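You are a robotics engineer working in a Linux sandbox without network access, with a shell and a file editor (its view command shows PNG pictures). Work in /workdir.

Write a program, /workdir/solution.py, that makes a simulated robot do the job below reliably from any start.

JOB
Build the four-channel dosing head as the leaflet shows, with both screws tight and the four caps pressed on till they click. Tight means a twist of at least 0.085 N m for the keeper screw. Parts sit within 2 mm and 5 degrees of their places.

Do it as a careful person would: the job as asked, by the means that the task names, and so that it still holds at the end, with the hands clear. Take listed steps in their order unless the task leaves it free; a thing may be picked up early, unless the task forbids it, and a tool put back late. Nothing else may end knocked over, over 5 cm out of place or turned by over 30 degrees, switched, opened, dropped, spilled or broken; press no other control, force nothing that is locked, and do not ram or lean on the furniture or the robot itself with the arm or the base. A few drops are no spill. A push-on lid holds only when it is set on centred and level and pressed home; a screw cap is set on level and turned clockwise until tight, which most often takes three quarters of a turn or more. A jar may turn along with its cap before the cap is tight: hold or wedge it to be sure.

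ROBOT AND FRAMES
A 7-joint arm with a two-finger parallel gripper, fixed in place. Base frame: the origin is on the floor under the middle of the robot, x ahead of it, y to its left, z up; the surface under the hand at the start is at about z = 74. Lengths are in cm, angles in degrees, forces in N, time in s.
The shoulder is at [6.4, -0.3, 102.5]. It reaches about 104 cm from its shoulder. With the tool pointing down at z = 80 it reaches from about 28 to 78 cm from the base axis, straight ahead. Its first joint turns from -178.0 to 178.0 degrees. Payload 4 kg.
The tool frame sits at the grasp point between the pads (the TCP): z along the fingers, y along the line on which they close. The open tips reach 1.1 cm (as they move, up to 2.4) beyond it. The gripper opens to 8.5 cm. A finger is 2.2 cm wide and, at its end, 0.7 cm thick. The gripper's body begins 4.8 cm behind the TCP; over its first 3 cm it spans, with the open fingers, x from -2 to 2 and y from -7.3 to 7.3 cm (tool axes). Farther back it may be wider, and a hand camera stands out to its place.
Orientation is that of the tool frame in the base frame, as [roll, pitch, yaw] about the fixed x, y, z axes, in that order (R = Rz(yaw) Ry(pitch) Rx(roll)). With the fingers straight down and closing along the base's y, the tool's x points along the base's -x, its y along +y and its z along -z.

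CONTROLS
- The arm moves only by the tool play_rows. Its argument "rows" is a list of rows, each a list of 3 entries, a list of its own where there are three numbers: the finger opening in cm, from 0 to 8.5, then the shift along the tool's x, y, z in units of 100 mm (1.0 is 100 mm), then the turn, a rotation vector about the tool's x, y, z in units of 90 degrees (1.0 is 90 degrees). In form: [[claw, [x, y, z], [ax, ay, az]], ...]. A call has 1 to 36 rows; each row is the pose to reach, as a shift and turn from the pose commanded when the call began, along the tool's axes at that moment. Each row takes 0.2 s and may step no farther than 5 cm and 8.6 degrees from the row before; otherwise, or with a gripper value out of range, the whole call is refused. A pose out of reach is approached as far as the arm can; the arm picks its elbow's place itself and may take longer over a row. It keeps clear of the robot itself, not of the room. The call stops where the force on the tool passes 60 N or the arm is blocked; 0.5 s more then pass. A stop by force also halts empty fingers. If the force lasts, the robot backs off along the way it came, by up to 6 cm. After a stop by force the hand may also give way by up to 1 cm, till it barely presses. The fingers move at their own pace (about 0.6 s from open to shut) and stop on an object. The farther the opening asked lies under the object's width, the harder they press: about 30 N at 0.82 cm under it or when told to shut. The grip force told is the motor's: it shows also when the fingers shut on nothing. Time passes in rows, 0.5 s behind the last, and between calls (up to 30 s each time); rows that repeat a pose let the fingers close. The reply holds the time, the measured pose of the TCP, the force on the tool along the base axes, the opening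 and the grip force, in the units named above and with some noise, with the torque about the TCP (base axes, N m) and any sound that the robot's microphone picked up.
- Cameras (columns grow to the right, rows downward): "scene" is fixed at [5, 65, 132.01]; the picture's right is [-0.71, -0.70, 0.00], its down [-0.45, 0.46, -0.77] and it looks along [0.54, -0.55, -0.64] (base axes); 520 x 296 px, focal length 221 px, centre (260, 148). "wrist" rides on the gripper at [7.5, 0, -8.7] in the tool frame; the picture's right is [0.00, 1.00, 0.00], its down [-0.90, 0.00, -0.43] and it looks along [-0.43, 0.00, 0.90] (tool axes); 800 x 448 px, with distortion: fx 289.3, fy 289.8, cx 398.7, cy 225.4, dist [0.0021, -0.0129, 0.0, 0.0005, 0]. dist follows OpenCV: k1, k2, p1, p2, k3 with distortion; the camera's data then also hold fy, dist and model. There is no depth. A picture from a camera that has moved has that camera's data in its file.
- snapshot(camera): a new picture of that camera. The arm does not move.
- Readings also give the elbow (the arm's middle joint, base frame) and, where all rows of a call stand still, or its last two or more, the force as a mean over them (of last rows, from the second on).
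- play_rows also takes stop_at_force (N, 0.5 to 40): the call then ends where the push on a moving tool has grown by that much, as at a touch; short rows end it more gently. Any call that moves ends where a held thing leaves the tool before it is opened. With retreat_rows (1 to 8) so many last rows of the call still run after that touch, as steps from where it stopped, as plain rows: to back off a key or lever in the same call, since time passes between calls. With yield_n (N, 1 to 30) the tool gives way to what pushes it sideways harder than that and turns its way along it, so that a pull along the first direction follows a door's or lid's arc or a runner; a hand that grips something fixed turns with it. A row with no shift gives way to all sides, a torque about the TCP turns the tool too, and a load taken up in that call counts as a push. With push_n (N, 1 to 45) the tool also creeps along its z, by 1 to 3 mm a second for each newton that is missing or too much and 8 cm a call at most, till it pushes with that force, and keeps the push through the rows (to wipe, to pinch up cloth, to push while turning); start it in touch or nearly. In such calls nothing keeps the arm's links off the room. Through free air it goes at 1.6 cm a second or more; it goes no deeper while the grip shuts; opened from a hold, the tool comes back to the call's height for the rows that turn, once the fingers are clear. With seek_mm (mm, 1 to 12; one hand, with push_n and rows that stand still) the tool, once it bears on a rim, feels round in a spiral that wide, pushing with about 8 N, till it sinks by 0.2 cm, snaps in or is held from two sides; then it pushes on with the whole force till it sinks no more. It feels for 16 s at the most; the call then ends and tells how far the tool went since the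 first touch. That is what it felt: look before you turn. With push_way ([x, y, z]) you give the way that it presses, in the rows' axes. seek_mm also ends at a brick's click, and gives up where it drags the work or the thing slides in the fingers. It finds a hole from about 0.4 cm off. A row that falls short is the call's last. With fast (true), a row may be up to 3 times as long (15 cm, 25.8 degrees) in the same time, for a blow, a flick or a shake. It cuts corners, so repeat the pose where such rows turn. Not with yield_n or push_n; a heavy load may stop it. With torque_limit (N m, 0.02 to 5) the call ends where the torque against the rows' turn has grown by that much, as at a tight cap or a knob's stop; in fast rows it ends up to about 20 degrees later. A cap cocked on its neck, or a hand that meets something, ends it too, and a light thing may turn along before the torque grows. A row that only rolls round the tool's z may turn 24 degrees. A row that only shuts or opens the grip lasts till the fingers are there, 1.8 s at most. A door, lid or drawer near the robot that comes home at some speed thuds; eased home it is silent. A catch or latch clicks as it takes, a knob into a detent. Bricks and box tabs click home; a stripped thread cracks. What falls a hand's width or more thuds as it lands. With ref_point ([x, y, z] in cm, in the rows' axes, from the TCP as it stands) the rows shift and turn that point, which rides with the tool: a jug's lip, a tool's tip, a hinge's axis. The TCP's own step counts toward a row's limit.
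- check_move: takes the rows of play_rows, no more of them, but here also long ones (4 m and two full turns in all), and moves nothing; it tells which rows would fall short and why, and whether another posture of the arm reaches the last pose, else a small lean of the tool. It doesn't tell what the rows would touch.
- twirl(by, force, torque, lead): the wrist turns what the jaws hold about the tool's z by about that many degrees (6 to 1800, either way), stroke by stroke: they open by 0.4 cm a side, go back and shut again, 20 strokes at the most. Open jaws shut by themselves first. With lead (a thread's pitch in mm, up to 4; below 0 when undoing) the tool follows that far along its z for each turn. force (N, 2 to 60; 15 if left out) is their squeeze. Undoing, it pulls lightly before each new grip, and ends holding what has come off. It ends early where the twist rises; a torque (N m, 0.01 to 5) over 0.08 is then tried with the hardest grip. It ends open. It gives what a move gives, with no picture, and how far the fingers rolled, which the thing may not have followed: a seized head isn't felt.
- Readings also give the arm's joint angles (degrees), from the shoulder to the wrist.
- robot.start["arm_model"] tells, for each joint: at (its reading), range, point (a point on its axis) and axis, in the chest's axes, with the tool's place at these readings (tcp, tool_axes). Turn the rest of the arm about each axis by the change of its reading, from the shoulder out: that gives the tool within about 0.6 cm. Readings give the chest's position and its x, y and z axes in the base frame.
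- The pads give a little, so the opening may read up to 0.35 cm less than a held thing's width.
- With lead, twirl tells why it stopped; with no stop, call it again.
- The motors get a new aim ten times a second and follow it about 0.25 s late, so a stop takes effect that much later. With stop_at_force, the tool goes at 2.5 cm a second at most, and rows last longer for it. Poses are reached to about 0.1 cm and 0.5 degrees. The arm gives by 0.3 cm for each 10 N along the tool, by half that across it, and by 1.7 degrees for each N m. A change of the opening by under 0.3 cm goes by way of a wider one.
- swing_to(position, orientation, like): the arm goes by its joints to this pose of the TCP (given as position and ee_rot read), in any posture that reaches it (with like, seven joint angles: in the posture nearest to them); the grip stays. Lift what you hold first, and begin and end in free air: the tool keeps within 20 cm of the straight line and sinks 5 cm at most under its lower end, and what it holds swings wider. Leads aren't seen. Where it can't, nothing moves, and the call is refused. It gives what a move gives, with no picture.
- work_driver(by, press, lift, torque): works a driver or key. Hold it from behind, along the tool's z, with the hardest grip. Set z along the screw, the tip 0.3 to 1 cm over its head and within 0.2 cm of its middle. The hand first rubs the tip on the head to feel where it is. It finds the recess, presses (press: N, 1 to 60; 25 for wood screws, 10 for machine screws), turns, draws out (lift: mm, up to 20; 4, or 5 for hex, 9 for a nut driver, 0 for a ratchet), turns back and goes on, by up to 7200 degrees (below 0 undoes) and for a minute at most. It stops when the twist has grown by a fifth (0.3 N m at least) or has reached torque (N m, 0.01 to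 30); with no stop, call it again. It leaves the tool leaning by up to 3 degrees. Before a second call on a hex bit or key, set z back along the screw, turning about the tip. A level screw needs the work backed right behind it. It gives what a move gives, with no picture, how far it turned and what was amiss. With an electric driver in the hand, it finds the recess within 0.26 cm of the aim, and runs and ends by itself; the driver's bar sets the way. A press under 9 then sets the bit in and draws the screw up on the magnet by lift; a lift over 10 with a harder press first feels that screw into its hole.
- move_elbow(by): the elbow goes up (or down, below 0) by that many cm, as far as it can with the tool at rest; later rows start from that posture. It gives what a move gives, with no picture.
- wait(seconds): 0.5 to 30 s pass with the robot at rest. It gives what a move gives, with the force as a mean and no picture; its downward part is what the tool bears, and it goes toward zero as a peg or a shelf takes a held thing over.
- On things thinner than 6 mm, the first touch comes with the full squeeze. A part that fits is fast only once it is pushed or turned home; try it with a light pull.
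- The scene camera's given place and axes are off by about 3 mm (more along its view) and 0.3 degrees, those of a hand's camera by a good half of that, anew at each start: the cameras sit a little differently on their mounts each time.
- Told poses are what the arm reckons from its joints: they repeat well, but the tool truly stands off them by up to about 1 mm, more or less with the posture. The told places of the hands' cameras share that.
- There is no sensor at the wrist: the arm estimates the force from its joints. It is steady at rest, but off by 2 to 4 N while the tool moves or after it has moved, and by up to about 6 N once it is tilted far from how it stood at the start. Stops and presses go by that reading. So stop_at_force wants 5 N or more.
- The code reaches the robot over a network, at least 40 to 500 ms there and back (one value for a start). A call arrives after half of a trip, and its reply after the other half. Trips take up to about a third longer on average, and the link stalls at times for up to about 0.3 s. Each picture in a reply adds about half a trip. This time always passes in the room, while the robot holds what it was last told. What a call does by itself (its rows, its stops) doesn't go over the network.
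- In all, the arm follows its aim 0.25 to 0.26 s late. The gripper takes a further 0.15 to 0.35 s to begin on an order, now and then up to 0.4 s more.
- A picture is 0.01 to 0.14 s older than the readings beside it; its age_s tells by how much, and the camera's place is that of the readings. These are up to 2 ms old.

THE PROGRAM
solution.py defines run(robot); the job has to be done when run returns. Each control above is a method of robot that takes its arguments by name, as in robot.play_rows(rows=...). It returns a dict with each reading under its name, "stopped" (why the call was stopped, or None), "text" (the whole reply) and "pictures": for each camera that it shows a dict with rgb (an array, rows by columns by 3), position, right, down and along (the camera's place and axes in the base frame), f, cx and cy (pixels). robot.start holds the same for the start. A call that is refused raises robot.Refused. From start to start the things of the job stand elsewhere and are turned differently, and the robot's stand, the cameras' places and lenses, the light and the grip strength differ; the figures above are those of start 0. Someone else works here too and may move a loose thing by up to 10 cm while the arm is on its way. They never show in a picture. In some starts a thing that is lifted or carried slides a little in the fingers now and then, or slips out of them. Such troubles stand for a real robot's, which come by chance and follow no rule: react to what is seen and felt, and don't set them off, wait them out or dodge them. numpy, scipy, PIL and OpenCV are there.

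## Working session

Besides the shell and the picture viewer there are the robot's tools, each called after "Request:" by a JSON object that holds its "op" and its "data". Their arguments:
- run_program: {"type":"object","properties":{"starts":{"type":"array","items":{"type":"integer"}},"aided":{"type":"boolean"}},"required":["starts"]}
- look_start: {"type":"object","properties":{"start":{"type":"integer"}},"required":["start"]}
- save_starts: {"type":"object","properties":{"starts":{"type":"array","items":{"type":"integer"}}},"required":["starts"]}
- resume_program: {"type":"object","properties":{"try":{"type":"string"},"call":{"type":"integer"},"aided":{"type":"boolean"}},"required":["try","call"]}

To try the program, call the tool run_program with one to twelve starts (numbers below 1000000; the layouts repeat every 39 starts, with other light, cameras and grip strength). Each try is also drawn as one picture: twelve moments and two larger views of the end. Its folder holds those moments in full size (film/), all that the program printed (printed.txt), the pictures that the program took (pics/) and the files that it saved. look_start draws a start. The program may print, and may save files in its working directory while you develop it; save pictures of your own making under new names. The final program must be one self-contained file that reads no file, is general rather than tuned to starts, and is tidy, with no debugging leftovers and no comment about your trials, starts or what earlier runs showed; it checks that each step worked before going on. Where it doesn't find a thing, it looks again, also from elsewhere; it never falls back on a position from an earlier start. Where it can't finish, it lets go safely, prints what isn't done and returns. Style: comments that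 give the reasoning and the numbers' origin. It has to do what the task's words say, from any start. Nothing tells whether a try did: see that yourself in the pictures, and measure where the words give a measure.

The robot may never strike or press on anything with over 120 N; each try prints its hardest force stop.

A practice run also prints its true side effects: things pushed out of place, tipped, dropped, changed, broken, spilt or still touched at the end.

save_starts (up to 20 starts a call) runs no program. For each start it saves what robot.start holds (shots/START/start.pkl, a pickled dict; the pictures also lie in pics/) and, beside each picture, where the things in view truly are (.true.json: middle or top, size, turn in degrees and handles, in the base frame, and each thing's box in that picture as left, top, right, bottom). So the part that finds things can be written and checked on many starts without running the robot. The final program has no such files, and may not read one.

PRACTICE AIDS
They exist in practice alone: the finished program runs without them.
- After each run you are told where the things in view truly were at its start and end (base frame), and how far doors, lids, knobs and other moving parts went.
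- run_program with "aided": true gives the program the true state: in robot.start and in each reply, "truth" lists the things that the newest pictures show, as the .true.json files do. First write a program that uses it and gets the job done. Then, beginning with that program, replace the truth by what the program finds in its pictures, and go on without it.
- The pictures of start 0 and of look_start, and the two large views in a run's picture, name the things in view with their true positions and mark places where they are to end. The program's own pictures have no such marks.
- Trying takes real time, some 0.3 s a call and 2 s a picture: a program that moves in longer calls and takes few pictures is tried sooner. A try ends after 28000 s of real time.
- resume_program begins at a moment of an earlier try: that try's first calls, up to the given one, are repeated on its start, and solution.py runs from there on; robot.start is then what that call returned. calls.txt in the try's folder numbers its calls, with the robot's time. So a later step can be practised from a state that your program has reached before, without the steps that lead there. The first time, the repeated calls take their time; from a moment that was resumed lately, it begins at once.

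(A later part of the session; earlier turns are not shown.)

```bash
cd /workdir; cat src/k_build.py
```

```text
# ---------------------------------------------------------------- the build
TIGHT_SCREW = 1.5   # the top of a screw's head over the beam, when it bears on the level plate
PITCH = 0.1         # how far a screw sinks in a turn
TWIST = 0.15        # N m, well over the 0.085 asked for
ANY_YAW = range(0, 360, 5)


class Build(Retriever):
    def __init__(self, robot):
        super().__init__(robot)
        self.driver_home = None
        self.bit_at = None   # the screw that the driver's tip is at
        self.heads = dict.fromkeys(SCREW_HOLES, SCREW.seat)

    def persist(self, step, *arguments):
        """Do a step; after a trouble get clear and do it again."""
        trouble = None
        for _ in range(7):
            try:
                if trouble:
                    self.get_clear(isinstance(trouble, Blocked))
                return step(*arguments)
            except Trouble as latest:
                trouble = latest
                print("Trying again:", trouble)
                dbg("TROUBLE", trouble, self.hand.pose.p, self.hand.reply["joint angles"])  #dbg
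        raise Unfinished(str(trouble))

    def get_clear(self, untangle):
        hand, self.bit_at = self.hand, None
        self.astray = not hand.holding
        if self.stand is None:
            return
        ways = [UP * 3] + [-hand.pose.R[:, 2] * distance for distance in (3, 6, 9)]
        hand.feel(self.way_out(hand.pose, self.probes(), ways)[0], 0.4, 15)
        if untangle:
            # A swing may sink by 5 cm, so it starts that much above the height of travel.
            hand.feel(UP * max(self.bench.p[2] + TRAVEL + 5 - hand.pose.world(self.probes())[:, 2].min(), 0.5), 0.5, 15)
            pose = hand.within_reach(hand.pose)
            if hand.reaches(pose):
                hand.straighten(pose)

    def seat(self, x, z, stand=None):
        return (stand or self.stand) @ Frame([x, 0, z])

    def approach(self, place, height):
        """Bring the held part over a place on the stand; returns the place as it shows from there."""
        on_stand = self.stand.inverse() @ place
        for again in (False, True):
            over = self.pose_for(self.stand @ on_stand).shifted(UP * height)
            if over.R[2, 0] < -0.3:
                self.travel(over)   # the camera is beside the beam, too low to measure it
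                break
            # A slab would hide the beam: it is held to one side, with the camera over the beam's end.
            aside = 0 if self.kind.along == 2 else 2.5 * over.R[:, 1] + 1.5 * at_height(over.R[:, 0], 0)
            self.travel(over.shifted(aside))
            stand = self.stand_from_here()
            if stand:
                return stand @ on_stand
            if not again:
                self.relocate_stand()
        return self.stand @ on_stand

    def insert(self, kind, x):
        """Fetch a part and let it go in its place."""
        self.destination = self.seat(x, kind.seat)
        if not self.hand.holding:
            self.obtain(kind)
        if not self.hand.holding:
            return   # it has dropped into its place
        for again in (False, True):
            if again:
                self.relocate_stand()
            place = self.aim_at(self.seat(x, kind.seat), ANY_YAW if kind.round else (0, 180))
            if self.lower(self.approach(place, kind.stroke + 2.0)):
                self.hand.open(self.hand.gap + 0.9)   # there is little room between the channels
                return
        self.lay_aside(standing=not kind.long)   # a new grip may do better
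        raise Trouble("the %s would not go in" % kind.name)

    def press(self, x, height, gap, force):
        """Press on the stand's load with the fingertips; returns how far above a height over the beam they stop."""
        hand = self.hand
        hand.rise(4.0, 1.0)
        hand.opening = gap
        yaw = self.stand.yaw + 180 * (hand.pose.R[:, 0] @ self.stand.R[:, 0] < 0)
        self.travel(Frame(self.stand.world([x, 0, height + 1.9 + tip_reach(gap)]), tool_down(yaw)))
        hand.feel(-UP * 2.6, 0.08, force)
        proud = self.stand.local(hand.pose.world([0, 0, tip_reach(gap)]))[2] - height
        dbg("pressed", round(proud, 2), hand.reply["ft_force"], hand.clicked, "BIG" * int(abs(proud) > 0.2))  #dbg
        hand.rise(1.5, 0.5)
        return proud

    def mount(self, kind, x):
        """Put a part in, press it home and check its height by that touch."""
        dbg("== mount", kind.name, x)  #dbg
        for self.may_stay in (True, False, False):
            self.persist(self.insert, kind, x)
            # Heights repeat to 0.15 cm; a part that is caught, or a cap that has not clicked, stands 0.5 cm proud.
            proud = self.persist(self.press, x, kind.seat + kind.top, kind.touch_gap, kind.press)
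            if proud > 0.3:
                proud = self.persist(self.press, x, kind.seat + kind.top, kind.touch_gap, 2 * kind.press)
            if abs(proud) <= 0.3:
                solids = [solid + [x, 0, kind.seat] for solid in kind.solids]
                self.mounted += solids
                self.add_to_stand(solids)
                for view in self.reference:
                    view.hide(self.on_stand(solids))
                truth(kind.name, self.seat(x, kind.seat), look=True)  #dbg
                return
            self.astray = True
        raise Unfinished("the %s does not sit right" % kind.name)

    def inspect_driver(self, goal):
        """Hold the driver over bare wood, turned as for the goal, and measure where its tip is in the fingers."""
        hand, R = self.hand, goal.R
        probes, eye = self.probes() @ R.T, R @ CAMERA
        end = self.held.world(grid((-1, 1), (-1, 1), (-1, 0, 2)) + DRIVER.tip) @ R.T
        rays = (end - eye) / np.maximum(eye[2] - end[:, 2:], 3.0)

        def clutter(p):
            behind = [p + eye + rays * (p[2] + eye[2] - self.bench.p[2] - h) for h in (0.3, 2, 4)]
            return (10 * np.maximum(2.0 - self.clearance(np.concatenate(behind)), 0).mean()
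                    - 10 * self.chart.bare[self.chart.cell(behind[0])].mean() + (norm(p - hand.pose.p) + norm(p - goal.p) + p[2]) / 25)

        # The spots keep away from the bench's front edge.
        spots = self.bench.world(grid(range(-30, 31, 3), range(0, 19, 3), np.array([6, 12, 18]) - probes[:, 2].min()))
        spot = next((p for p in sorted(spots, key=clutter) if hand.reaches(Frame(p, R)) and self.room(p + probes) > 2), None)
        self.travel(goal.shifted(UP * (DRIVER.stroke + 4)) if spot is None else Frame(spot, R))
        view, axes = hand.look(), np.abs(self.held.R.T)
        was = self.held  #dbg
        # It may have slid or swung between the pads, but not across them; last, its shaft is fitted by itself.
        for shape, slack, reaches, least in (
                (DRIVER.whole_shape, np.r_[axes @ (0.25, 0.03, 0.25), axes @ (1, 6, 1)], (0.9, 0.5, 0.25, 0.12), GOOD_FIT - 0.15),
                (DRIVER.tip_shape, (0, 0, 0, 1, 1.5, 0), (0.4, 0.2, 0.1), GOOD_FIT)):
            part, agree = fit([view], hand.pose @ self.held, shape, slack, reaches)
            if agree > least:
                self.held = hand.pose.inverse() @ part
            dbg("inspected", round(agree, 2), was.local(self.held.p), rotvec(was.R.T @ self.held.R).round(1))  #dbg
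        truth(DRIVER.name, hand.pose @ self.held)  #dbg

    def holster_driver(self, yaws):
        """Put the driver into its holder, turned from how it stood there by one of these yaws; returns its frame."""
        place = self.aim_at(self.driver_home, yaws)
        self.inspect_driver(self.pose_for(place))
        for _ in range(2):
            self.travel(self.pose_for(place).shifted(UP * (DRIVER.stroke + 2.0)))
            if self.lower(place):
                self.release(self.hand.gap)
                return place
        self.lay_aside(standing=False)   # a new grip may do better
        raise Trouble("the driver would not go into its holder")

    def hold_driver(self, goal):
        """Have the driver well in the hand, along the tool's axis; one that has fallen or slid gets there by its holder."""
        self.destination, self.may_stay = self.driver_home, False
        for _ in range(4):
            if not self.hand.holding:
                self.obtain(DRIVER)
            if self.held.R[2, 2] < -0.99:
                self.driver_home = self.driver_home or self.source
                self.inspect_driver(goal)
                if tip_reach(DRIVER.width) - self.held.p[2] > 0.6 * DRIVER.depth:
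                    return
            if self.driver_home is None:
                raise Unfinished("the driver is not in its holder")
            dbg("REGRIP")  #dbg
            self.astray = not self.pick(DRIVER, self.holster_driver(ANY_YAW))
        raise Trouble("the driver does not stay in the fingers")

    def leave_screw(self):
        if self.bit_at is not None:
            self.bit_at = None
            self.hand.rise(2.0, 0.5)

    def aim_driver(self, x, aside):
        """Bring the driver's tip just over a screw's head, as the camera shows it."""
        hand, R = self.hand, tool_down(self.stand.yaw + 90)
        self.hold_driver(Frame(self.stand.world([x, 0, 12]), R))
        hand.call("move_elbow", by=30)
        tip, head = self.held.world(DRIVER.tip), self.seat(x, self.heads[x])
        self.travel(Frame(head.p + UP * 2.7 - R @ tip, R))
        head, agree = fit([hand.look()], head, SCREW.shape, (0.3, 0.3, 0, 0, 0, 0), (0.35, 0.2, 0.12))
        dbg("head", round(agree, 2), self.stand.local(head.p), "tip", tip)  #dbg
        if agree < GOOD_FIT:
            self.relocate_stand()
            raise Trouble("a screw's head does not show")
        hand.land(Frame(head.p + UP * 0.65 - R @ (tip + [aside, 0, 0]), R), tip)

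    def drive(self, x, degrees):
        """Turn a screw by about so many degrees, or till it is tight. Returns how far it went."""
        hand, done = self.hand, 0
        asides = [0.0, 0.0, 0.12, -0.12]   # the tip is known least well along the pads
        while asides:
            if self.bit_at != x or angle(hand.pose.R[:, 2], -UP) > 1.8:   # a hex bit binds when it leans
                self.leave_screw()
                self.aim_driver(x, asides[0])
            self.bit_at = x
            # Press and lift are those for hex machine screws; undoing may take more twist than tightening did.
            stopped = hand.call("work_driver", by=degrees - done, press=10, lift=5, torque=TWIST if degrees > 0 else 3 * TWIST)
            turned = np.copysign(max(abs(hand.reply["turned"]), 0 if stopped else 60), degrees)
            tight = "twist has grown" in (stopped or "")
            tip = self.stand.local((hand.pose @ self.held).world(DRIVER.tip))  #dbg
            self.heads[x] = TIGHT_SCREW if tight else max(self.heads[x] - PITCH * turned / 360, TIGHT_SCREW)
            done += turned
            dbg("drive", x, stopped, hand.reply["turned"], done, tip, yaw_and_lean(hand.pose.R)[1], np.round(hand.reply["joint angles"]))  #dbg
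            truth("keeper", None, look=True)  #dbg
            if stopped and not tight:
                self.leave_screw()
                asides.pop(0)
            if tight or abs(done) > abs(degrees) - 90:
                return done
        raise Trouble("the driver does not take hold of the screw")

    def draw_down(self, x):
        """Turn a screw till it is tight; returns how far it went."""
        done = self.persist(self.drive, x, 3600)   # it has five or six turns to go
        if done > 3500:
            raise Unfinished("a screw turns without tightening")
        return done

    def return_driver(self):
        """Leave the driver in its holder as it stood; its handle looks the same turned by half a turn."""
        self.leave_screw()
        if not (self.hand.holding and self.held.R[2, 2] < -0.99):
            self.hold_driver(Frame(self.driver_home.p, tool_down(self.hand.bearing(self.driver_home.p))))
        same_way = self.best_yaw(DRIVER, self.held, self.driver_home, (0,))[1] < np.inf
        self.holster_driver((0,) if same_way else (180,))
        truth("driver", self.driver_home, look=True)  #dbg

    def tighten(self):
        """Tighten both screws evenly, and check by their height that the twist came from their seating.

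        The plate rocks on the outer flanges: a screw drawn down by itself lifts the far end eight times as much,
        and the other screw then locks there. So the first is eased again till the second is down too."""
        dbg("== driver")  #dbg
        first, second = SCREW_HOLES
        self.persist(self.drive, second, 500)   # its thread now holds the far end down
        self.draw_down(first)
        for _ in range(3):
            self.persist(self.drive, first, -200)
            self.draw_down(second)
            self.draw_down(first)
            # Go over both again till one no longer moves.
            for x in (second, first, second):
                if self.draw_down(x) < 45:
                    break
            self.persist(self.return_driver)
            proud = {x: self.persist(self.press, x, TIGHT_SCREW, 0.0, 6) for x in SCREW_HOLES}
            first, second = sorted(proud, key=proud.get)
            if proud[second] < 0.15:
                return
            self.astray = True
        raise Unfinished("a screw will not go down")

    def steps(self):
        """The leaflet's steps in their order. Each stage begins with a survey that its parts are found in."""
        def stock():
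            self.persist(self.take_stock)
            self.taken, self.astray = [], False

        def mounting(kind, x, what):
            return what, functools.partial(self.mount, kind, x)

        channels = list(zip(range(1, 5), CHANNELS, COLOURS))
        return ([(None, functools.partial(self.persist, self.calibrate)), (None, stock)]
                + [mounting(BARRELS[colour], x, "barrel %d" % n) for n, x, colour in channels]
                + [mounting(PLATE, 0, "keeper plate"), (None, stock)]
                + [mounting(SCREW, x, "screw %d" % n) for n, x in enumerate(SCREW_HOLES, 1)]
                + [("tightening", self.tighten), (None, stock)]
                + [mounting(PLUNGERS[colour], x, "plunger %d" % n) for n, x, colour in channels]
                + [mounting(BAR, 0, "drive bar"), (None, stock)]
                + [mounting(CAP, x, "cap %d" % n) for n, x, _ in channels])

    def withdraw(self):
        """Leave the hand empty and well above the bench."""
        hand = self.hand
        if hand.holding and self.kind is DRIVER and self.driver_home:
            self.return_driver()
        elif hand.holding:
            self.lay_aside(standing=not self.kind.long)
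        if self.stand:
            self.travel(hand.within_reach(Frame(at_height(hand.pose.p, self.bench.p[2] + 32), hand.pose.R)))


def run(robot):
    robot = Spy(robot)  #dbg
    build = Build(robot)
    steps = build.steps()
    try:
        while steps:
            steps[0][1]()
            steps.pop(0)
    except Unfinished as reason:
        print("Stopped because %s. Not done: %s." % (reason, ", ".join(what for what, _ in steps if what)))
        dbg("GAVE UP", reason)  #dbg
    try:
        build.persist(build.withdraw)
    except Unfinished as reason:
        print("The hand could not be withdrawn:", reason)
```

```bash
cd /workdir; cat src/h_cell.py src/i_handle.py
```

```text
# ---------------------------------------------------------------- finding the way about the bench
TRAVEL = 17.5   # over the bench: 2 cm above the stand's rods, the highest thing but the leaflet
CARRY = 5.0     # above any small part, wherever it may have been put since the survey
GOOD_FIT = 0.6  # the share of an outline that must lie on edges; a true fit has 0.8 or more, a false one under 0.4


class Cell:
    """The arm at its bench: where things are, and how to get about between them."""
    STEP = 0.3
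    AROUND_STAND = np.moveaxis(np.mgrid[-15:15.1:STEP, -9:9.1:STEP, -9.3:10:STEP], 0, -1)

    def __init__(self, robot):
        self.hand = Hand(robot)
        self.stand = self.bench = self.chart = None
        self.reference = []            # the pictures of an earlier survey, to tell what has moved
        self.mounted = []              # the solids of what is on the stand, in its frame
        self.kind = self.held = None   # what was last gripped, and its frame in the tool's
        self.stand_distance = np.inf
        self.add_to_stand([BASE] + GANTRY)

    def add_to_stand(self, solids):
        for solid in solids:
            distance = distance_from(solid, self.AROUND_STAND.reshape(-1, 3)).reshape(self.AROUND_STAND.shape[:3])
            self.stand_distance = np.minimum(self.stand_distance, distance)

    def on_stand(self, solids):
        return [self.stand.world(solid) for solid in solids]

    def floor_under(self, points):
        """The height of the bench, or of the stand's base, under points."""
        return self.bench.p[2] + BASE_HEIGHT * (np.abs(self.stand.local(points)) < BASE.max(0))[..., :2].all(-1)

    def stand_clearance(self, points):
        cells = (self.stand.local(points) - self.AROUND_STAND[0, 0, 0]) / self.STEP
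        return ndimage.map_coordinates(self.stand_distance, cells.T, order=1, mode="nearest")

    def clearance(self, points):
        """How far points are from anything that stands on the bench."""
        return np.minimum(self.stand_clearance(points), self.chart.clearance(points) if self.chart else np.inf)

    def room(self, points):
        """How near the nearest of these points comes to anything, the bench included."""
        return min(self.clearance(points).min(), points[:, 2].min() - self.bench.p[2])

    def crowding(self, pose, gap):
        """A cost for the hand in a pose: under 1 with room to spare, over TOO_TIGHT where it may touch something."""
        fingers, body = pose.world(finger_points(round(gap, 1))), pose.world(body_points(round(gap, 1)))
        return (10 * max(1.5 - self.room(body), 0) ** 2 + 60 * max(0.05 - self.stand_clearance(fingers).min(), 0)
                + 40 * (np.maximum(0.8 - self.clearance(fingers), 0) ** 2).mean())

    def probes(self):
        """Points all over the hand and what it holds, in the tool frame."""
        hand = self.hand
        points = hand_points(max(hand.gap, hand.opening))
        return np.r_[points, self.held.world(self.kind.points)] if hand.holding else points

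    def travel(self, goal):
        """Up, across with 1.5 cm to spare, and down to a pose. Parts are carried no higher than need be."""
        hand, probes = self.hand, self.probes()

        def above(pose, height):
            z = self.bench.p[2] + height - (probes @ pose.R.T)[:, 2].min()
            return hand.within_reach(Frame(at_height(pose.p, max(z, pose.p[2])), pose.R))

        for height in np.arange(CARRY if hand.holding else TRAVEL, 32, 1.5):
            start, end = above(hand.pose, height), above(goal, height)
            across = [start] + hand.arc(start, end) + [end]
            if all(self.room(q.world(probes)) > 1.5 for q in across):
                break
        hand.follow(straight(hand.pose, start, 3.0) + across + straight(end, goal, 2.5) + [goal])

    def way_out(self, pose, probes, ways):
        """Of the shifts out of a tight place, the shortest with room on it and straight up from its end; and that room."""
        def room(way):
            shifts = [way * f for f in (0.3, 0.6, 1.0)] + [way + UP * z for z in np.arange(1.0, 16, 1.5)]
            reached = self.hand.reaches(pose.shifted(way))
            return min([0.8] + [self.clearance(pose.world(probes) + shift).min() for shift in shifts]) - 2 * (not reached)

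        way = max(ways, key=lambda way: room(way) - 0.02 * norm(way))
        return way, room(way)

    def find_stand(self):
        """Sweep the bench from well above till the stand shows; returns the picture that shows it."""
        hand = self.hand
        hand.line(Frame(at_height(hand.pose.p, max(hand.pose.p[2], 108)), hand.pose.R))
        for k, (radius, bearing) in enumerate([(58, 30), (58, -10), (58, 70), (58, -50), (46, 10), (46, 50), (46, -30)]):
            pose = camera_at(at_height(hand.shoulder + radius * flat(bearing), 117), bearing, 5)
            if k == 0:
                hand.straighten(pose)
            else:
                hand.follow(hand.arc(hand.pose, pose) + [pose])
            view = hand.look()
            found = spot_stand(view)
            if found:
                stand, agree = fit([view], found[1], bare_beam_shape, (0.5, 0.5, 0, 0, 0, 2))
                if agree > GOOD_FIT:
                    away = stand.R[:, 1] @ (stand.p - hand.shoulder) > 0
                    self.stand = stand if away else Frame(stand.p, stand.R @ spin(180))
                    self.bench = self.stand.shifted(-UP * BEAM_HEIGHT)
                    return view
        raise Trouble("the stand is nowhere to be seen")

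    def calibrate(self):
        """Touch the beam for its height, and learn from pictures all round it how the camera sits on its mount."""
        hand, views = self.hand, [self.find_stand()]
        for yaw in (55, 235):
            self.travel(Frame(self.stand.p + UP * 11, tool_down(self.stand.yaw + yaw)))
            views.append(hand.look())
        self.stand = fit(views, self.stand, bare_beam_shape, (0.5, 0.5, 0.3, 0, 0, 2))[0]
        hand.open(0)
        heights = []
        for yaw in (180, 0):
            # The camera lies along the beam, as it does for most parts; it clears the rods by 2 cm.
            self.travel(Frame(self.stand.p + UP * (tip_reach(0) + 1.0), tool_down(self.stand.yaw + yaw)))
            views.append(hand.look())
            if not hand.feel(-UP * 1.8, 0.06, 5):
                raise Trouble("the beam is not where it seemed to be")
            heights.append(hand.pose.world([0, 0, tip_reach(0)])[2])
        self.stand = Frame(at_height(self.stand.p, np.mean(heights)), self.stand.R)
        self.stand, agree = fit(views, self.stand, bare_beam_shape, (1, 1, 0, 0, 0, 2), (0.45, 0.2, 0.12), (0.2,) * 6)
        if agree < GOOD_FIT or np.ptp(heights) > 0.25:
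            raise Trouble("the pictures and touches of the stand do not agree")
        self.bench = self.stand.shifted(-UP * BEAM_HEIGHT)
        hand.fix = views[0].told.inverse() @ views[0].cam
        dbg("STATE", [self.stand.p.tolist(), self.stand.yaw, hand.fix.p.tolist(), rotvec(hand.fix.R).tolist()], round(agree, 2), np.ptp(heights))  #dbg

    def survey(self, shift=0.0):
        """Chart the bench from two rows of viewpoints, 41 cm over it; shift moves the viewpoints."""
        hand, views = self.hand, []
        hand.opening = WIDE_OPEN
        for x, y in ((-4, 13), (-26, 13), (-28, -9), (-10, -9), (12, -9), (34, -9), (36, 13), (18, 13)):
            eye = self.bench.world([x + shift, y + shift, 41])
            poses = [camera_at(eye, hand.bearing(eye), pitch) for pitch in range(12, 60, 4)]
            self.travel(next((q for q in poses if hand.reaches(q)), poses[-1]))
            views.append(hand.look())
        hand.call("move_elbow", by=30)   # the elbow strays sideways over many moves
        self.chart = Chart(views, self.bench, self.on_stand(GANTRY + self.mounted))

    def take_stock(self):
        self.survey()
        self.reference = self.chart.views

    def look_at_beam(self):
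        view = self.hand.look()
        view.hide(self.on_stand(self.mounted))
        if self.hand.holding:
            view.hide([(self.hand.pose @ self.held).world(solid) for solid in self.kind.solids])
        return view

    def stand_from_here(self):
        """Measure the stand from where the arm now is, which takes out the arm's own error there."""
        shape = beam_shape if self.mounted else bare_beam_shape
        stand, agree = fit([self.look_at_beam()], self.stand, shape, (0.2, 0.2, 0, 0, 0, 0.5), (0.3, 0.15, 0.1))
        dbg("stand", round(agree, 2), self.stand.local(stand.p), round(stand.yaw - self.stand.yaw, 2))  #dbg
        return stand if agree > GOOD_FIT else None

    def relocate_stand(self):
        """The stand is loose and may have been shifted: look for its base, from over both ends of the beam."""
        hand, views = self.hand, []
        for side in (-1, 1):
            eye = self.stand.world([side * 5, 0, 30])
            self.travel(hand.within_reach(camera_at(eye, self.stand.yaw + 90 * (1 - side), 10)))
            views.append(self.look_at_beam())
        stand, near = self.stand, np.arange(-10, 10.1, 0.4)
        for _ in range(3):   # each round sees the outline more nearly from where the camera truly is
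            stand, agree = fit(views, stand, base_shape, (0.4, 0.4, 0, 0, 0, 1.5), (0.7, 0.35, 0.2))
            if agree > 0.85:
                break
            turned = [stand @ Frame([0, 0, 0], spin(yaw)) for yaw in range(-30, 31, 2)]
            stand = search(views, turned, grid(near, near, [0]), base_shape)[0]
        dbg("relocated", round(agree, 2), self.stand.local(stand.p), round(stand.yaw - self.stand.yaw, 2))  #dbg
        # The long sides alone make up 0.7 of the outline, so more must agree. A shift under 0.3 cm is taken out at each part.
        if agree > 0.85 and max(norm(stand.world([x, 0, 0]) - self.stand.world([x, 0, 0])) for x in SCREW_HOLES) > 0.3:
            self.stand = stand


# ---------------------------------------------------------------- picking up and putting down
MARGIN = 1.2      # the fingers open this much wider than what they take or leave
TOO_TIGHT = 8.0   # the crowding of a hand whose body is 0.6 cm from something


class Handler(Cell):
    def __init__(self, robot):
        super().__init__(robot)
        self.source = None  # where the last upright part was taken from
        self.sure = False   # whether the held part was taken standing, which places it best in the fingers
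        self.taken = []     # the places that have been emptied since the last survey
        self.astray = False   # whether a part may be somewhere else than the chart has it

    def grasp_pose(self, kind, part, yaw, pitch, offset):
        """The tool's pose for a grip given in the part's frame, and how far it had to be raised to clear the floor."""
        R = part.R @ tool_down(yaw, pitch)
        # The pads square a slab that is rolled by up to 11 degrees against them, so the hand can stay more level.
        R = R @ turn([-np.clip(np.degrees(np.arcsin(R[2, 1])), -8, 8) * np.sign(R[2, 2]), 0, 0])
        depth = min(kind.depth, kind.floor - HALF_PAD * abs(np.sin(np.radians(pitch))))   # a leaning tip dips with one corner
        tips = part.world([offset, 0, -depth])
        lowest = tips[2] - np.abs(R[2, :2]) @ [HALF_PAD, (kind.width + MARGIN) / 2 + 0.7]
        raised = max(self.floor_under(tips) + 0.03 - lowest, 0)
        return Frame(tips + UP * raised - R[:, 2] * tip_reach(kind.width), R), raised

    def choose_grip(self, kind, part):
        """The grip that the arm reaches, with the most room round the hand and the least lean."""
        hand, costs = self.hand, {}
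        for yaw, pitch, offset in itertools.product(range(0, 360, 10 if kind.round else 180), kind.pitches, kind.offsets):
            pose, raised = self.grasp_pose(kind, part, yaw, pitch, offset)
            over_rod = pitch > 15 and offset * flat(yaw)[0] < 0   # on the stand, such a hand would lean onto a rod
            if hand.reaches(pose) and hand.reaches(pose.shifted(UP * max(kind.stroke + 1, 4))) and not over_rod:
                costs[yaw, pitch, offset] = (self.crowding(pose, kind.width + MARGIN) + 10 * raised + (pitch / 12) ** 2
                                             + abs(offset) / 2 + (hand.posture(pose)[6] / 150) ** 2)
        grip = min(costs, key=costs.get, default=None)
        dbg("grip", grip, costs.get(grip))  #dbg
        return grip if grip and self.room(self.grasp_pose(kind, part, *grip)[0].world(body_points(3.0))) > 0 else None

    def overlook(self, part, grasp):
        """A pose near the grasp from which the camera looks straight down on the part."""
        aside, probes = at_height(part.p - grasp.world(CAMERA), 0), self.probes()
        for height in range(6, 24, 2):
            pose = self.hand.within_reach(grasp.shifted(aside + UP * height))
            if all(self.room(q.world(probes)) > 1.5 for q in straight(pose, grasp.shifted(UP * height), 2.0) + [pose]):
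                break
        return pose

    def resting(self, kind, part):
        """Two pictures give a height to 0.3 cm only; a level part that is so near a known support rests on it."""
        floor = self.floor_under(part.p)
        for z in np.add(kind.rest, [floor] if floor > self.bench.p[2] else [floor, floor + REST_HEIGHT]):
            if abs(part.p[2] - z) < 0.45 and angle(part.R[:, 2], UP) < 6 and abs(part.R[2, 0]) < 0.02:
                return Frame(at_height(part.p, z), spin(part.yaw))
        return part

    def take_hold(self, kind, part, point):
        """Shut the fingers on a point of a part; they centre it and square the part to their pads."""
        held = self.hand.pose.inverse() @ part
        R = held.R @ spin(heading(held.R[1]) - 90) if kind.round else held.R
        pinched = held.world(point) * [1, 0, 1]
        across = np.abs(R[1, :2 if kind.long else 3]).argmax()
        R = shortest_turn(R[:, across], vec(0, np.sign(R[1, across]), 0)) @ R
        self.kind, self.held, self.sure = kind, Frame(pinched - R @ point, R), False
        if not self.astray:   # what it has hidden so far is not new
            for view in self.reference:
                view.hide([part.world(solid) for solid in kind.solids])
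        return self.hand.grip()

    def pick(self, kind, part):
        """Measure an upright part from close by and take it. Returns False if it is not there like that."""
        hand = self.hand
        self.chart.forget(part.world(kind.points))
        self.taken.append(part.p)
        grip = self.choose_grip(kind, part)
        if grip is None:
            return False
        hand.opening = kind.width + MARGIN
        self.travel(self.overlook(part, self.grasp_pose(kind, part, *grip)[0]))
        above = hand.look()
        part, agree = fit([above], part, kind.shape, kind.slack, (0.6, 0.3, 0.15))
        dbg("above", round(agree, 2), part.p, rotvec(part.R).round(1), "INVERTED" * int(kind.upside_down([above], part)))  #dbg
        if agree < GOOD_FIT or kind.upside_down([above], part):
            return False
        hover = self.grasp_pose(kind, part, *grip)[0].shifted(UP * (3.0 + kind.top / 2))
        over = hand.within_reach(Frame(at_height(hover.p, hand.pose.p[2]), hover.R))
        hand.follow(straight(hand.pose, over, 2.5) + straight(over, hover, 2.5) + [hover])
        near = hand.look()
        if fit([near], part, kind.shape, kind.slack, (0.3, 0.12))[1] < GOOD_FIT - 0.1:
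            dbg("not near", fit([near], part, kind.shape, kind.slack, (0.3, 0.12))[1])  #dbg
            return False
        part = self.resting(kind, fit([above, near], part, kind.shape, kind.slack, (0.3, 0.12))[0])
        truth(kind.name, part)  #dbg
        grasp = self.grasp_pose(kind, part, *grip)[0]
        hand.land(grasp.shifted(UP * (kind.depth + 0.5)), vec(0, 0, 2), 0.09)
        hand.feel(UP * (grasp.p[2] - hand.pose.p[2]), 0.15, 7)
        deep_enough = hand.pose.p[2] - grasp.p[2] < kind.depth / 2
        if not (deep_enough and self.take_hold(kind, part, vec(grip[2], 0, 0)) and -0.4 < hand.gap - kind.width < 0.4):
            dbg("bad grip", deep_enough, hand.gap)  #dbg
            self.release(kind.width)
            return False
        self.source, self.sure = hand.pose @ self.held, True
        dbg("gripped", hand.gap, self.held.p, hand.reply["ft_force"])  #dbg
        hand.rise(kind.stroke + 1.0, 1.0)
        return True

    def release(self, width):
        self.hand.open(min(width + MARGIN, WIDE_OPEN))
        self.hand.rise(4.0, 1.0)

    def best_yaw(self, kind, held, target, yaws):
        """The yaw about its own axis at which a held part is best lowered to a target, and the cost of that."""
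        hand, gap = self.hand, max(kind.width, self.hand.gap * self.hand.holding) + MARGIN

        def cost(yaw):
            pose = target @ Frame([0, 0, 0], spin(yaw)) @ held.inverse()
            if not (hand.reaches(pose) and hand.reaches(pose.shifted(UP * (kind.stroke + 2)))):
                return np.inf
            return max(self.crowding(pose.shifted(UP * z), gap) for z in (0, 3, 6)) + 0.3 * (hand.posture(pose)[6] / 150) ** 2

        return min((cost(yaw), yaw) for yaw in yaws)[::-1]

    def pose_for(self, target):
        return target @ self.held.inverse()

    def aim_at(self, target, yaws):
        """The target, turned as the held part is best lowered to it."""
        yaw, cost = self.best_yaw(self.kind, self.held, target, yaws)
        dbg("yaw", yaw, round(cost, 2))  #dbg
        if cost == np.inf:
            raise Trouble("the %s cannot be brought to its place in this grip" % self.kind.name)
        return target @ Frame([0, 0, 0], spin(yaw))

    def lower(self, target):
        """Feel the held part down into a place. Returns whether it got there; if not, it is drawn out again."""
        hand, kind, goal = self.hand, self.kind, self.pose_for(target)
        along_pads = unit(np.cross(goal.R[:, 1], UP))

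        def short():
            return hand.pose.p[2] - goal.p[2]

        def home():
            return short() < kind.shortfall or hand.clicked

        def poke(aside):
            if short() < kind.stroke + 0.6:
                hand.rise(kind.stroke + 0.8 - short(), 0.5)
            hand.land(goal.shifted(UP * (kind.stroke + 0.8) + along_pads * aside), self.held.world([0, 0, -kind.length]))
            # The edges that it may catch on come within the first 2.8 cm, so that stretch goes slowly.
            if not hand.feel(-UP * min(short() + 0.3, 2.8), 0.08, 6) and short() > 0.3:
                hand.feel(-UP * (short() + 0.3), 0.16, 6)
            dbg("down", round(short(), 2), bool(hand.reply["stopped"]), aside)  #dbg
            return short()

        # The pads centre a part across them but not along them. Feeling round on a flat rim would swing a long
        # part in the fingers, so one that is not surely placed is first tried at a few places along them.
        hand.clicked = False
        left = {aside: poke(aside) for aside in (0, 0.27, -0.27, 0.54, -0.54)[:1 if self.sure else 5] if not home()}
        if len(left) > 1 and not home():
            poke(np.mean([aside for aside in left if left[aside] < min(left.values()) + 0.15]))
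        for _ in range(2):
            if not home():
                hand.play([hand.pose] * 3, push_n=8, seek_mm=3, push_way=(-hand.pose.R[2]).tolist())
                dbg("seek", round(short(), 2))  #dbg
                hand.feel(-UP * max(short() + 0.3, 0.1), 0.12, 7)
                dbg("down", round(short(), 2), bool(hand.reply["stopped"]))  #dbg
        if home():
            return True
        hand.rise(kind.stroke + 1.5 - short(), 0.5)
        self.sure = False
        return False
```

```bash
cd /workdir; cat src/d_hand.py src/e_stand.py src/f_chart.py
```

```text
# ---------------------------------------------------------------- the arm and its hand
CAMERA = vec(7.5, 0.0, -8.7)                   # its place in the tool frame
UPPER_ARM, FOREARM, WRIST = 42.1, 31.4, 31.0   # from the arm model: shoulder-elbow, elbow-wrist, wrist-TCP
WIDE_OPEN = 8.5
HALF_PAD = 1.1                                 # half a finger's width


class Trouble(Exception):
    """A step went wrong in a way that another attempt may put right."""


class Blocked(Trouble):
    """The arm did not get where it was sent."""


class Unfinished(Exception):
    """A step cannot be done."""


def link_angle(gap):
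    """The fingers swing on links 5.7 cm long, which hang straight at an opening of 1.2 cm."""
    return np.arcsin((min(gap, WIDE_OPEN) / 2 - 0.6) / 5.7)


def tip_reach(gap):
    """How far the fingertips stand beyond the TCP: from 2.4 cm shut to 1.1 cm open."""
    return 5.7 * np.cos(link_angle(gap)) - 3.3


def hand_solids(gap):
    """Convex solids (corner points in the tool frame) round pads, fingers, links and palm, as the camera shows them."""
    y, z, crank = gap / 2, tip_reach(gap), 0.58 - link_angle(gap)
    joints = [(y + 2.57, z - 5.1), (3.06 + 3.17 * np.cos(crank), -8.35 + 3.17 * np.sin(crank))]
    links = [(a + da, b + db) for a, b in joints for da, db in ((0.3, 0.65), (0.7, 0.1))]
    profiles = [(HALF_PAD, [(y, z), (y + 0.7, z), (y + 0.7, z - 3.8), (y, z - 3.8)]),
                (1.0, [(y + 0.6, z - 0.9), (y + 1.25, z - 0.9), (y + 1.3, z - 4.0), (y + 0.6, z - 4.0)]),
                (1.3, [(y + 0.1, z - 3.6), (y + 1.5, z - 3.4), (0.9, -6.5), (3.0, -9.0)] + links),
                (2.0, [(0.0, -4.8), (y + 2.2, -4.8), (4.6, -7.8), (0.0, -7.8)])]
    return [np.array([[x, side * y, z] for x in (-half, half) for y, z in profile])
            for half, profile in profiles for side in (-1, 1)]


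@functools.lru_cache(maxsize=None)
def finger_points(gap):
    return np.concatenate([filled(solid, 0.6) for solid in hand_solids(gap)[:4]])


@functools.lru_cache(maxsize=None)
def body_points(gap):
    """Points all over the hand behind its fingers: knuckles, palm, camera, camera module and wrist."""
    boxes = [grid((5.2, 9.8), (-2.3, 2.3), (-6.6, -11.0)), grid((4.5, 10.0), (-4.5, 4.5), (-13.0, -18.0))]
    return np.concatenate([filled(solid, 1.3) for solid in hand_solids(gap)[4:] + boxes]
                          + [rim(4.6, z, n=16).points for z in range(-8, -38, -2)])


def hand_points(gap):
    return np.r_[finger_points(round(gap, 1)), body_points(round(gap, 1))]


def camera_at(eye, yaw, pitch=0.0):
    R = tool_down(yaw, pitch)
    return Frame(eye - R @ CAMERA, R)


def straight(start, goal, step):
    """Poses along a straight line, as far apart as rows may be (8.6 degrees) or step."""
    twist = rotvec(start.R.T @ goal.R)
    n = int(np.ceil(max(norm(goal.p - start.p) / step, norm(twist) / 7.5, 1)))
    return [Frame(start.p + (goal.p - start.p) * k / n, start.R @ turn(twist * k / n)) for k in range(1, n + 1)]


class Hand:
    def __init__(self, robot):
        self.robot, self.reply = robot, robot.start
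        self.shoulder = robot.start["chest position"] + vec(robot.start["arm_model"]["point"][0][0], 0, 0)
        self.opening = WIDE_OPEN
        self.holding = self.clicked = False
        self.fix = None   # how the camera truly sits on its mount

    @property
    def pose(self):
        return Frame(self.reply["position"], Rotation.from_euler("xyz", self.reply["ee_rot"], degrees=True).as_matrix())

    @property
    def gap(self):
        return self.reply["finger_gap"]

    def call(self, control, **arguments):
        """Use a control. Returns why it was cut short, or None."""
        try:
            self.reply = getattr(self.robot, control)(**arguments)
        except self.robot.Refused as refusal:
            raise Trouble("%s was refused: %s" % (control, refusal))
        stopped = self.reply["stopped"]
        self.clicked |= "snap" in self.reply["text"]
        if self.holding and "left the tool" in (stopped or ""):
            self.reply = self.robot.wait(seconds=1.0)   # emptied fingers need a moment to shut
        if self.holding and self.gap < 0.15:
            self.holding = False
            raise Trouble("the part slipped out of the fingers")
        return stopped

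    def look(self):
        view = View(self.robot.snapshot(camera="wrist")["pictures"]["wrist"], self.fix)
        view.hide([self.pose.world(solid) for solid in hand_solids(self.gap)])
        return view

    def bearing(self, p):
        return heading(p - self.shoulder)

    def posture(self, pose):
        """The seven joint angles for a pose with the elbow straight up, or None if the elbow would be near a stop."""
        wrist = pose.world([0, 0, -WRIST]) - self.shoulder
        span, out = norm(wrist), flat(heading(wrist))
        if not 28 < span < 71.5:
            return None
        rise = np.arcsin(wrist[2] / span)
        upper, lower = (rise + side * np.arccos((span ** 2 + a ** 2 - b ** 2) / (2 * span * a))
                        for side, a, b in ((1, UPPER_ARM, FOREARM), (-1, FOREARM, UPPER_ARM)))
        forearm, left = out * np.cos(lower) + UP * np.sin(lower), np.cross(UP, out)
        x, _, z = pose.R.T
        hinge = np.cross(forearm, z)
        return [heading(wrist), 90 - np.degrees(upper), 0.0, np.degrees(upper - lower),
                heading([hinge @ left, -z @ left]), angle(forearm, z), heading([x @ np.cross(z, hinge), x @ hinge])]

    def reaches(self, pose, roll=160):
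        """Whether the arm gets there with its wrist joints clear of their stops (117 and 175) and of lying in line."""
        q = self.posture(pose)
        return q is not None and abs(q[4]) < 100 and 20 < q[5] < 108 and abs(q[6]) <= roll

    def within_reach(self, pose):
        """The pose, its fingers leaned outward (or inward) just as far as the arm needs to get there."""
        axis = np.cross(flat(self.bearing(pose.p)), UP)
        leaned = (Frame(pose.p, turn(axis * lean * side) @ pose.R) for lean in range(0, 45, 4) for side in (1, -1))
        return next((q for q in leaned if self.reaches(q, 180)), pose)

    def arc(self, start, goal):
        """Poses from start to goal round the shoulder, along which the wrist never rolls through its stop."""
        def polar(pose, roll):
            yaw, lean = yaw_and_lean(pose.R)
            bearing = self.bearing(pose.p)
            twist = roll + wrap(yaw - bearing - roll)
            return np.r_[norm((pose.p - self.shoulder)[:2]), bearing, pose.p[2], twist, spin(-bearing) @ lean]

        def pose_at(c):
            return Frame(at_height(self.shoulder + c[0] * flat(c[1]), c[2]), turn(spin(c[1]) @ c[4:]) @ tool_down(c[1] + c[3]))

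        a, b = polar(start, self.reply["joint angles"][6]), polar(goal, (self.posture(goal) or [0])[-1])
        fine = [pose_at(a + (b - a) * f) for f in np.linspace(0, 1, 9)]
        rows = max(max(norm(q.p - p.p) / 3.0, norm(rotvec(p.R.T @ q.R)) / 7.5) for p, q in zip(fine, fine[1:]))
        return [pose_at(a + (b - a) * f) for f in np.linspace(0, 1, int(np.ceil(8 * rows)) + 2)]

    def play(self, poses, **options):
        """Go through poses, one row each. Returns why the call was cut short, or None."""
        here = self.pose
        rows = [[self.opening, (here.local(q.p) / 10).tolist(), (rotvec(here.R.T @ q.R) / 90).tolist()] for q in poses]
        return self.call("play_rows", rows=rows, **options)

    def follow(self, poses):
        """Go through free air."""
        for first in range(0, len(poses), 36):
            batch = poses[first:first + 36]
            stopped = self.play(batch)
            if stopped or norm(self.pose.p - batch[-1].p) > 1.0:
                raise Blocked("a move fell short: %s" % stopped)

    def line(self, goal, step=2.5):
        self.follow(straight(self.pose, goal, step) + [goal])

    def rise(self, by, step=2.0):
        self.line(self.pose.shifted(UP * by), step)

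    def feel(self, way, step, force):
        """Move by way till something pushes back with force; returns whether it did.

        A stop comes 0.25 s late and the arm gives 0.3 cm for 10 N, so each 0.1 cm of step adds 4 N."""
        poses = straight(self.pose, self.pose.shifted(way), step)
        return any(self.play(poses[first:first + 36], stop_at_force=force) for first in range(0, len(poses), 36))

    def land(self, goal, point, tolerance=0.05):
        """Come down on a pose so that a point of the tool is within tolerance of its place, sideways.

        Friction in the joints leaves up to 1 mm, the same each time for the same approach; so it is repeated."""
        lead = UP + 0.25 * np.cross(UP, flat(self.bearing(goal.p)))
        aim = goal
        for _ in range(3):
            self.follow(straight(self.pose, aim.shifted(lead), 2.0) + [aim.shifted(lead * f) for f in (1, 0.7, 0.4, 0.15, 0, 0)])
            error = goal.world(point) - self.pose.world(point)
            if norm(error[:2]) < tolerance:
                break
            aim = Frame(self.pose.p + 0.6 * error, self.pose.R)

    def straighten(self, goal):
        """Swing by the joints to a pose, with the elbow straight up."""
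        angles = Rotation.from_matrix(goal.R).as_euler("xyz", degrees=True)
        self.call("swing_to", position=goal.p.tolist(), orientation=angles.tolist(), like=list(map(float, self.posture(goal))))

    def open(self, opening):
        self.opening, self.holding = opening, False
        self.play([self.pose] * 3)

    def grip(self):
        """Shut the fingers with their full force. Returns whether they hold something."""
        self.open(0.0)
        self.holding = self.gap > 0.2
        return self.holding


# ---------------------------------------------------------------- the stand
# Sizes are in cm, measured on the parts. The stand's frame lies in the middle of its beam's top face, x along it.
BEAM_HEIGHT = 9.2                      # over the bench
CHANNELS = (-4.5, -1.5, 1.5, 4.5)
SCREW_HOLES = (-6.9, 6.9)
RODS = (-8.8, 8.8)
ROD_TOP = 6.4
NOMINAL_BENCH = 74.0                   # from the brief; the touch on the beam replaces it
BASE_HEIGHT, REST_HEIGHT = 1.6, 1.2    # the stand's base; the rests that the plate and the bar come on
BASE = block(21, 11, -BEAM_HEIGHT, BASE_HEIGHT - BEAM_HEIGHT)
GANTRY = ([block(20, 3.6, -3, 0)] + [block(2.6, 3.6, -BEAM_HEIGHT, 0) + [x, 0, 0] for x in (-8.7, 8.7)]
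          + [drum(0.4, 0, ROD_TOP, x) for x in RODS])


def spot_stand(view):
    """Find the stand in one picture by its row of four dark holes in a bright beam. Returns (score, frame) or None."""
    level = NOMINAL_BENCH + BEAM_HEIGHT
    top = Map(view, Frame(view.on_level(view.centre - [0, 55], level)), 45, 45, 7)
    inner, outer = top.ring_mean(top.grey, 0, 0.5), top.ring_mean(top.grey, 0.9, 1.35)
    spread = np.sqrt(np.maximum(top.ring_mean(top.grey ** 2, 0.9, 1.35) - outer ** 2, 0))
    darkness = (outer - inner - spread) / (outer + 10) * (top.ring_mean(top.seen, 0, 1.4) > 0.99)
    spots = [p for _, p in top.peaks(darkness, 0.12, 1.0)]
    found = []
    for a, b in itertools.combinations(spots, 2):
        if abs(norm(a - b) - 9) < 0.35 and all(min(norm(p - a - (b - a) * f) for p in spots) < 0.3 for f in (1 / 3, 2 / 3)):
            frame = Frame((a + b) / 2, spin(heading(b - a)))
            margins = view.colour(frame.world([[x, y, 0] for x in range(-8, 9) for y in (-1.25, 1.25)]))
            found.append((np.percentile(margins.min(1), 20), frame))
    return max((f for f in found if f[0] > 60), key=lambda f: f[0], default=None)


def beam_shape(view, frame):
    return [(rectangle(20, 3.6), bright)]


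def base_shape(view, frame):
    return [(silhouette(view, frame, [BASE], GANTRY), unwooden)]


def bare_beam_shape(view, frame):
    return beam_shape(view, frame) + [(holes(CHANNELS, 0.7), bright)]


# ---------------------------------------------------------------- the survey of the bench
Lump = collections.namedtuple("Lump", "vote place way size")


class Chart:
    """What many pictures agree on, in a grid of cells over the bench.

    A point of a part shows that part's material in every picture; a point in the air does so in a few at most."""
    RES = 4                                   # cells a cm
    CORNER = vec(-50, -28)                    # in the bench frame, which lies under the stand's
    SIZE = vec(100, 68)
    LEVELS = np.arange(0.25, 11.5, 0.5)       # up to the driver's handle, the highest loose thing

    def __init__(self, views, bench, on_stand):
        """on_stand: the solids of the stand's upper part and of what is mounted on it, in the base frame."""
        self.views, self.bench = views, bench
        self.x, self.y = np.meshgrid(*[c + np.arange(s * self.RES + 1) / self.RES for c, s in zip(self.CORNER, self.SIZE)])
        self.points = bench.world(np.dstack([self.x, self.y, 0 * self.x]))
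        self.past_stand = [view.free & view.outside(on_stand) for view in views]
        shares = [materials(view.rgb) for view in views]
        votes = self.vote([np.dstack(list(share.values())) for share in shares], self.LEVELS)
        self.votes = {name: votes[..., i] for i, name in enumerate(shares[0])}
        self.bare = self.votes["wood"][0] > 0.3
        self.gone = np.zeros_like(self.bare)
        self._find_obstacles()

    def vote(self, images, levels):
        """The mean of what each view's image shows at each cell of each level."""
        weight = np.full((len(levels),) + self.x.shape + (1,), 1e-3, np.float32)
        total = np.zeros(weight.shape[:-1] + images[0].shape[2:], np.float32)
        for view, image, past_stand in zip(self.views, images, self.past_stand):
            for k, z in enumerate(levels):
                uv, rays = view.pixel(self.points + UP * z), self.points + UP * z - view.cam.p
                seen = view.lookup(past_stand if z < BEAM_HEIGHT else view.free, uv, cv2.INTER_NEAREST)
                # Steep views count most: in them one thing seldom hides another.
                steep = (seen * (rays[..., 2] ** 2 / (rays ** 2).sum(-1)) ** 2).astype(np.float32)[..., None]
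                total[k] += view.lookup(image.astype(np.float32), uv, cv2.INTER_LINEAR) * steep
                weight[k] += steep
        return total / weight * (weight > 0.3)

    def _disc(self, radius):
        n = int(radius * self.RES)
        return (np.hypot(*np.mgrid[-n:n + 1, -n:n + 1]) <= radius * self.RES).astype(np.uint8)

    def _wider_than(self, mask, width):
        return cv2.morphologyEx(mask.astype(np.uint8), cv2.MORPH_OPEN, self._disc(width / 2)) > 0

    def _find_obstacles(self):
        """Give each footprint a height by its width, and reckon every point's distance from the result."""
        covered = cv2.morphologyEx((~self.bare).astype(np.uint8), cv2.MORPH_CLOSE, self._disc(0.3)) > 0
        wide = self._wider_than(covered, 4.6)
        stand = (np.abs(self.x) < 11) & (np.abs(self.y) < 6)   # it is known better than the chart can show it
        # Only the leaflet and the floor are wider than the stand's base, or run out of the chart.
        vast = self._wider_than(np.pad(covered, 14 * self.RES, constant_values=True), 13)
        vast = vast[14 * self.RES:-14 * self.RES, 14 * self.RES:-14 * self.RES]
        vast = ndimage.binary_dilation(vast, iterations=3 * self.RES, mask=self._wider_than(covered, 2.0))
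        self.open_bench = ~ndimage.binary_dilation(vast, iterations=3) & ~stand
        height = np.where(wide, 5.0, 2.2 * (covered & ~self.gone))   # holders; loose parts and their rests
        painted = sum(self.votes[name] for name in ("yellow", "blue", "green")) > 0.6
        tops = (painted * (self.LEVELS[:, None, None] + 1.0)).max(0) * ~self.gone
        height = np.maximum(height, tops) * self.open_bench
        # The leaflet leans away from the robot at 60 degrees and is 27 cm high.
        leaflet = vast & (self.y > 5)
        self.height = np.maximum(height, leaflet * np.minimum(np.cumsum(leaflet, 0) / self.RES * 1.8 + 0.5, 27))
        air = np.arange(0.25, 32, 0.5)[:, None, None] > ndimage.maximum_filter(self.height, 2)[::2, ::2]
        self.distance = (ndimage.distance_transform_edt(air, sampling=0.5) - 0.25).astype(np.float32)
        self.elbow_room = ndimage.distance_transform_edt((self.height == 0) & self.open_bench) / self.RES

    def forget(self, points, fallen=False):
        """Take a part's footprint off the chart; a fallen one is no longer taken for a piece of the holder beside it."""
        def footprint(points, margin):
            mask = np.zeros_like(self.gone)
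            mask[self.cell(points)] = True
            return ndimage.binary_dilation(mask, self._disc(margin))

        self.gone |= footprint(points, 0.8)
        if fallen:
            self.bare |= footprint(points[points[:, 2] < self.bench.p[2] + 2], 0.3)
        self._find_obstacles()

    def cell(self, points):
        """Row and column under points of the base frame."""
        col, row = np.moveaxis((self.bench.local(points)[..., :2] - self.CORNER) * self.RES, -1, 0)
        return tuple(np.clip(np.rint(i), 0, n - 1).astype(int) for i, n in zip((row, col), self.x.shape))

    def clearance(self, points):
        q = (self.bench.local(points) - np.r_[self.CORNER, 0.25]) / 0.5
        return ndimage.map_coordinates(self.distance, q.T[::-1], order=1, mode="nearest")

    def _peaks(self, score, least):
        top = ndimage.maximum_filter(score, size=2 * self.RES + 1)
        rows, cols = np.nonzero((score >= top) & (score > least) & self.open_bench)
        return sorted(zip(rows, cols), key=lambda cell: -score[cell])

    def _mean(self, image, kernel):
        return cv2.filter2D(image, -1, (kernel / kernel.sum()).astype(np.float32))

    def blobs(self, material):
        """The middles of compact painted things, at any height."""
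        smooth = ndimage.gaussian_filter(self.votes[material], (0.8, 1.4, 1.4))
        found = []
        for cell in self._peaks(smooth.max(0), 0.5):
            column = smooth[(slice(None),) + cell]
            core = np.maximum(column - 0.8 * column.max(), 0)
            found.append(self.points[cell] + UP * (core @ self.LEVELS / core.sum()))
        return found

    def lumps(self, images):
        """The solid lumps that the images agree on, up to the top of the stand, best first."""
        levels = np.arange(0.25, BEAM_HEIGHT + ROD_TOP + 1, 0.5)
        votes = ndimage.gaussian_filter(self.vote([image[..., None] for image in images], levels)[..., 0], (0.4, 0.7, 0.7))
        labels, _ = ndimage.label(votes > 0.45)
        found = []
        for number, box in enumerate(ndimage.find_objects(labels), 1):
            part = votes[box] * (labels[box] == number)
            k, row, col = np.nonzero(part > 0.8 * part.max())
            places = self.points[row + box[1].start, col + box[2].start] + UP * levels[k + box[0].start, None]
            middle = np.average(places, axis=0, weights=part[k, row, col])
            way = np.linalg.svd((places - middle)[:, :2], full_matrices=False)[2][0]
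            found.append(Lump(float(part.max()), middle, heading(way), np.ptp(places[:, :2] @ way)))
        return sorted(found, key=lambda lump: -lump.vote)

    def spots(self, material, z, radius):
        """Small round things that stand by themselves, as (point at height z, how much black is at their foot)."""
        votes = self.votes[material][int(z / 0.5)]
        around = self._disc(radius + 1.2).astype(int)
        core = self._disc(radius + 0.45)
        around -= np.pad(core, (len(around) - len(core)) // 2)
        score = ndimage.gaussian_filter(self._mean(votes, self._disc(radius - 0.15)) - 2 * self._mean(votes, around), 0.7)
        black = self._mean(self.votes["black"][1], self._disc(0.7))
        return [(self.points[cell] + UP * z, black[cell]) for cell in self._peaks(score, 0.3)]

    def slab(self, material, length, width, heights):
        """The best place for a box of one material with none of it round about, as (score, frame)."""
        n = int((length / 2 + 2) * self.RES)
        rows, cols = np.mgrid[-n:n + 1, -n:n + 1] / self.RES
        best = (0.0, None)
        for yaw in range(0, 180, 3):
            way = flat(yaw)
            out = np.maximum(np.abs(cols * way[0] + rows * way[1]) - length / 2, np.abs(rows * way[0] - cols * way[1]) - width / 2)
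            inside, margin = out < 0, (out > 0) & (out < 1.2)
            kernel = (inside / inside.sum() - margin / margin.sum()).astype(np.float32)
            for z in heights:
                score = cv2.filter2D(self.votes[material][int(z / 0.5)], -1, kernel) * self.open_bench
                cell = np.unravel_index(score.argmax(), score.shape)
                if score[cell] > best[0]:
                    best = (float(score[cell]), Frame(self.points[cell] + UP * z, self.bench.R @ spin(yaw)))
        return best
```

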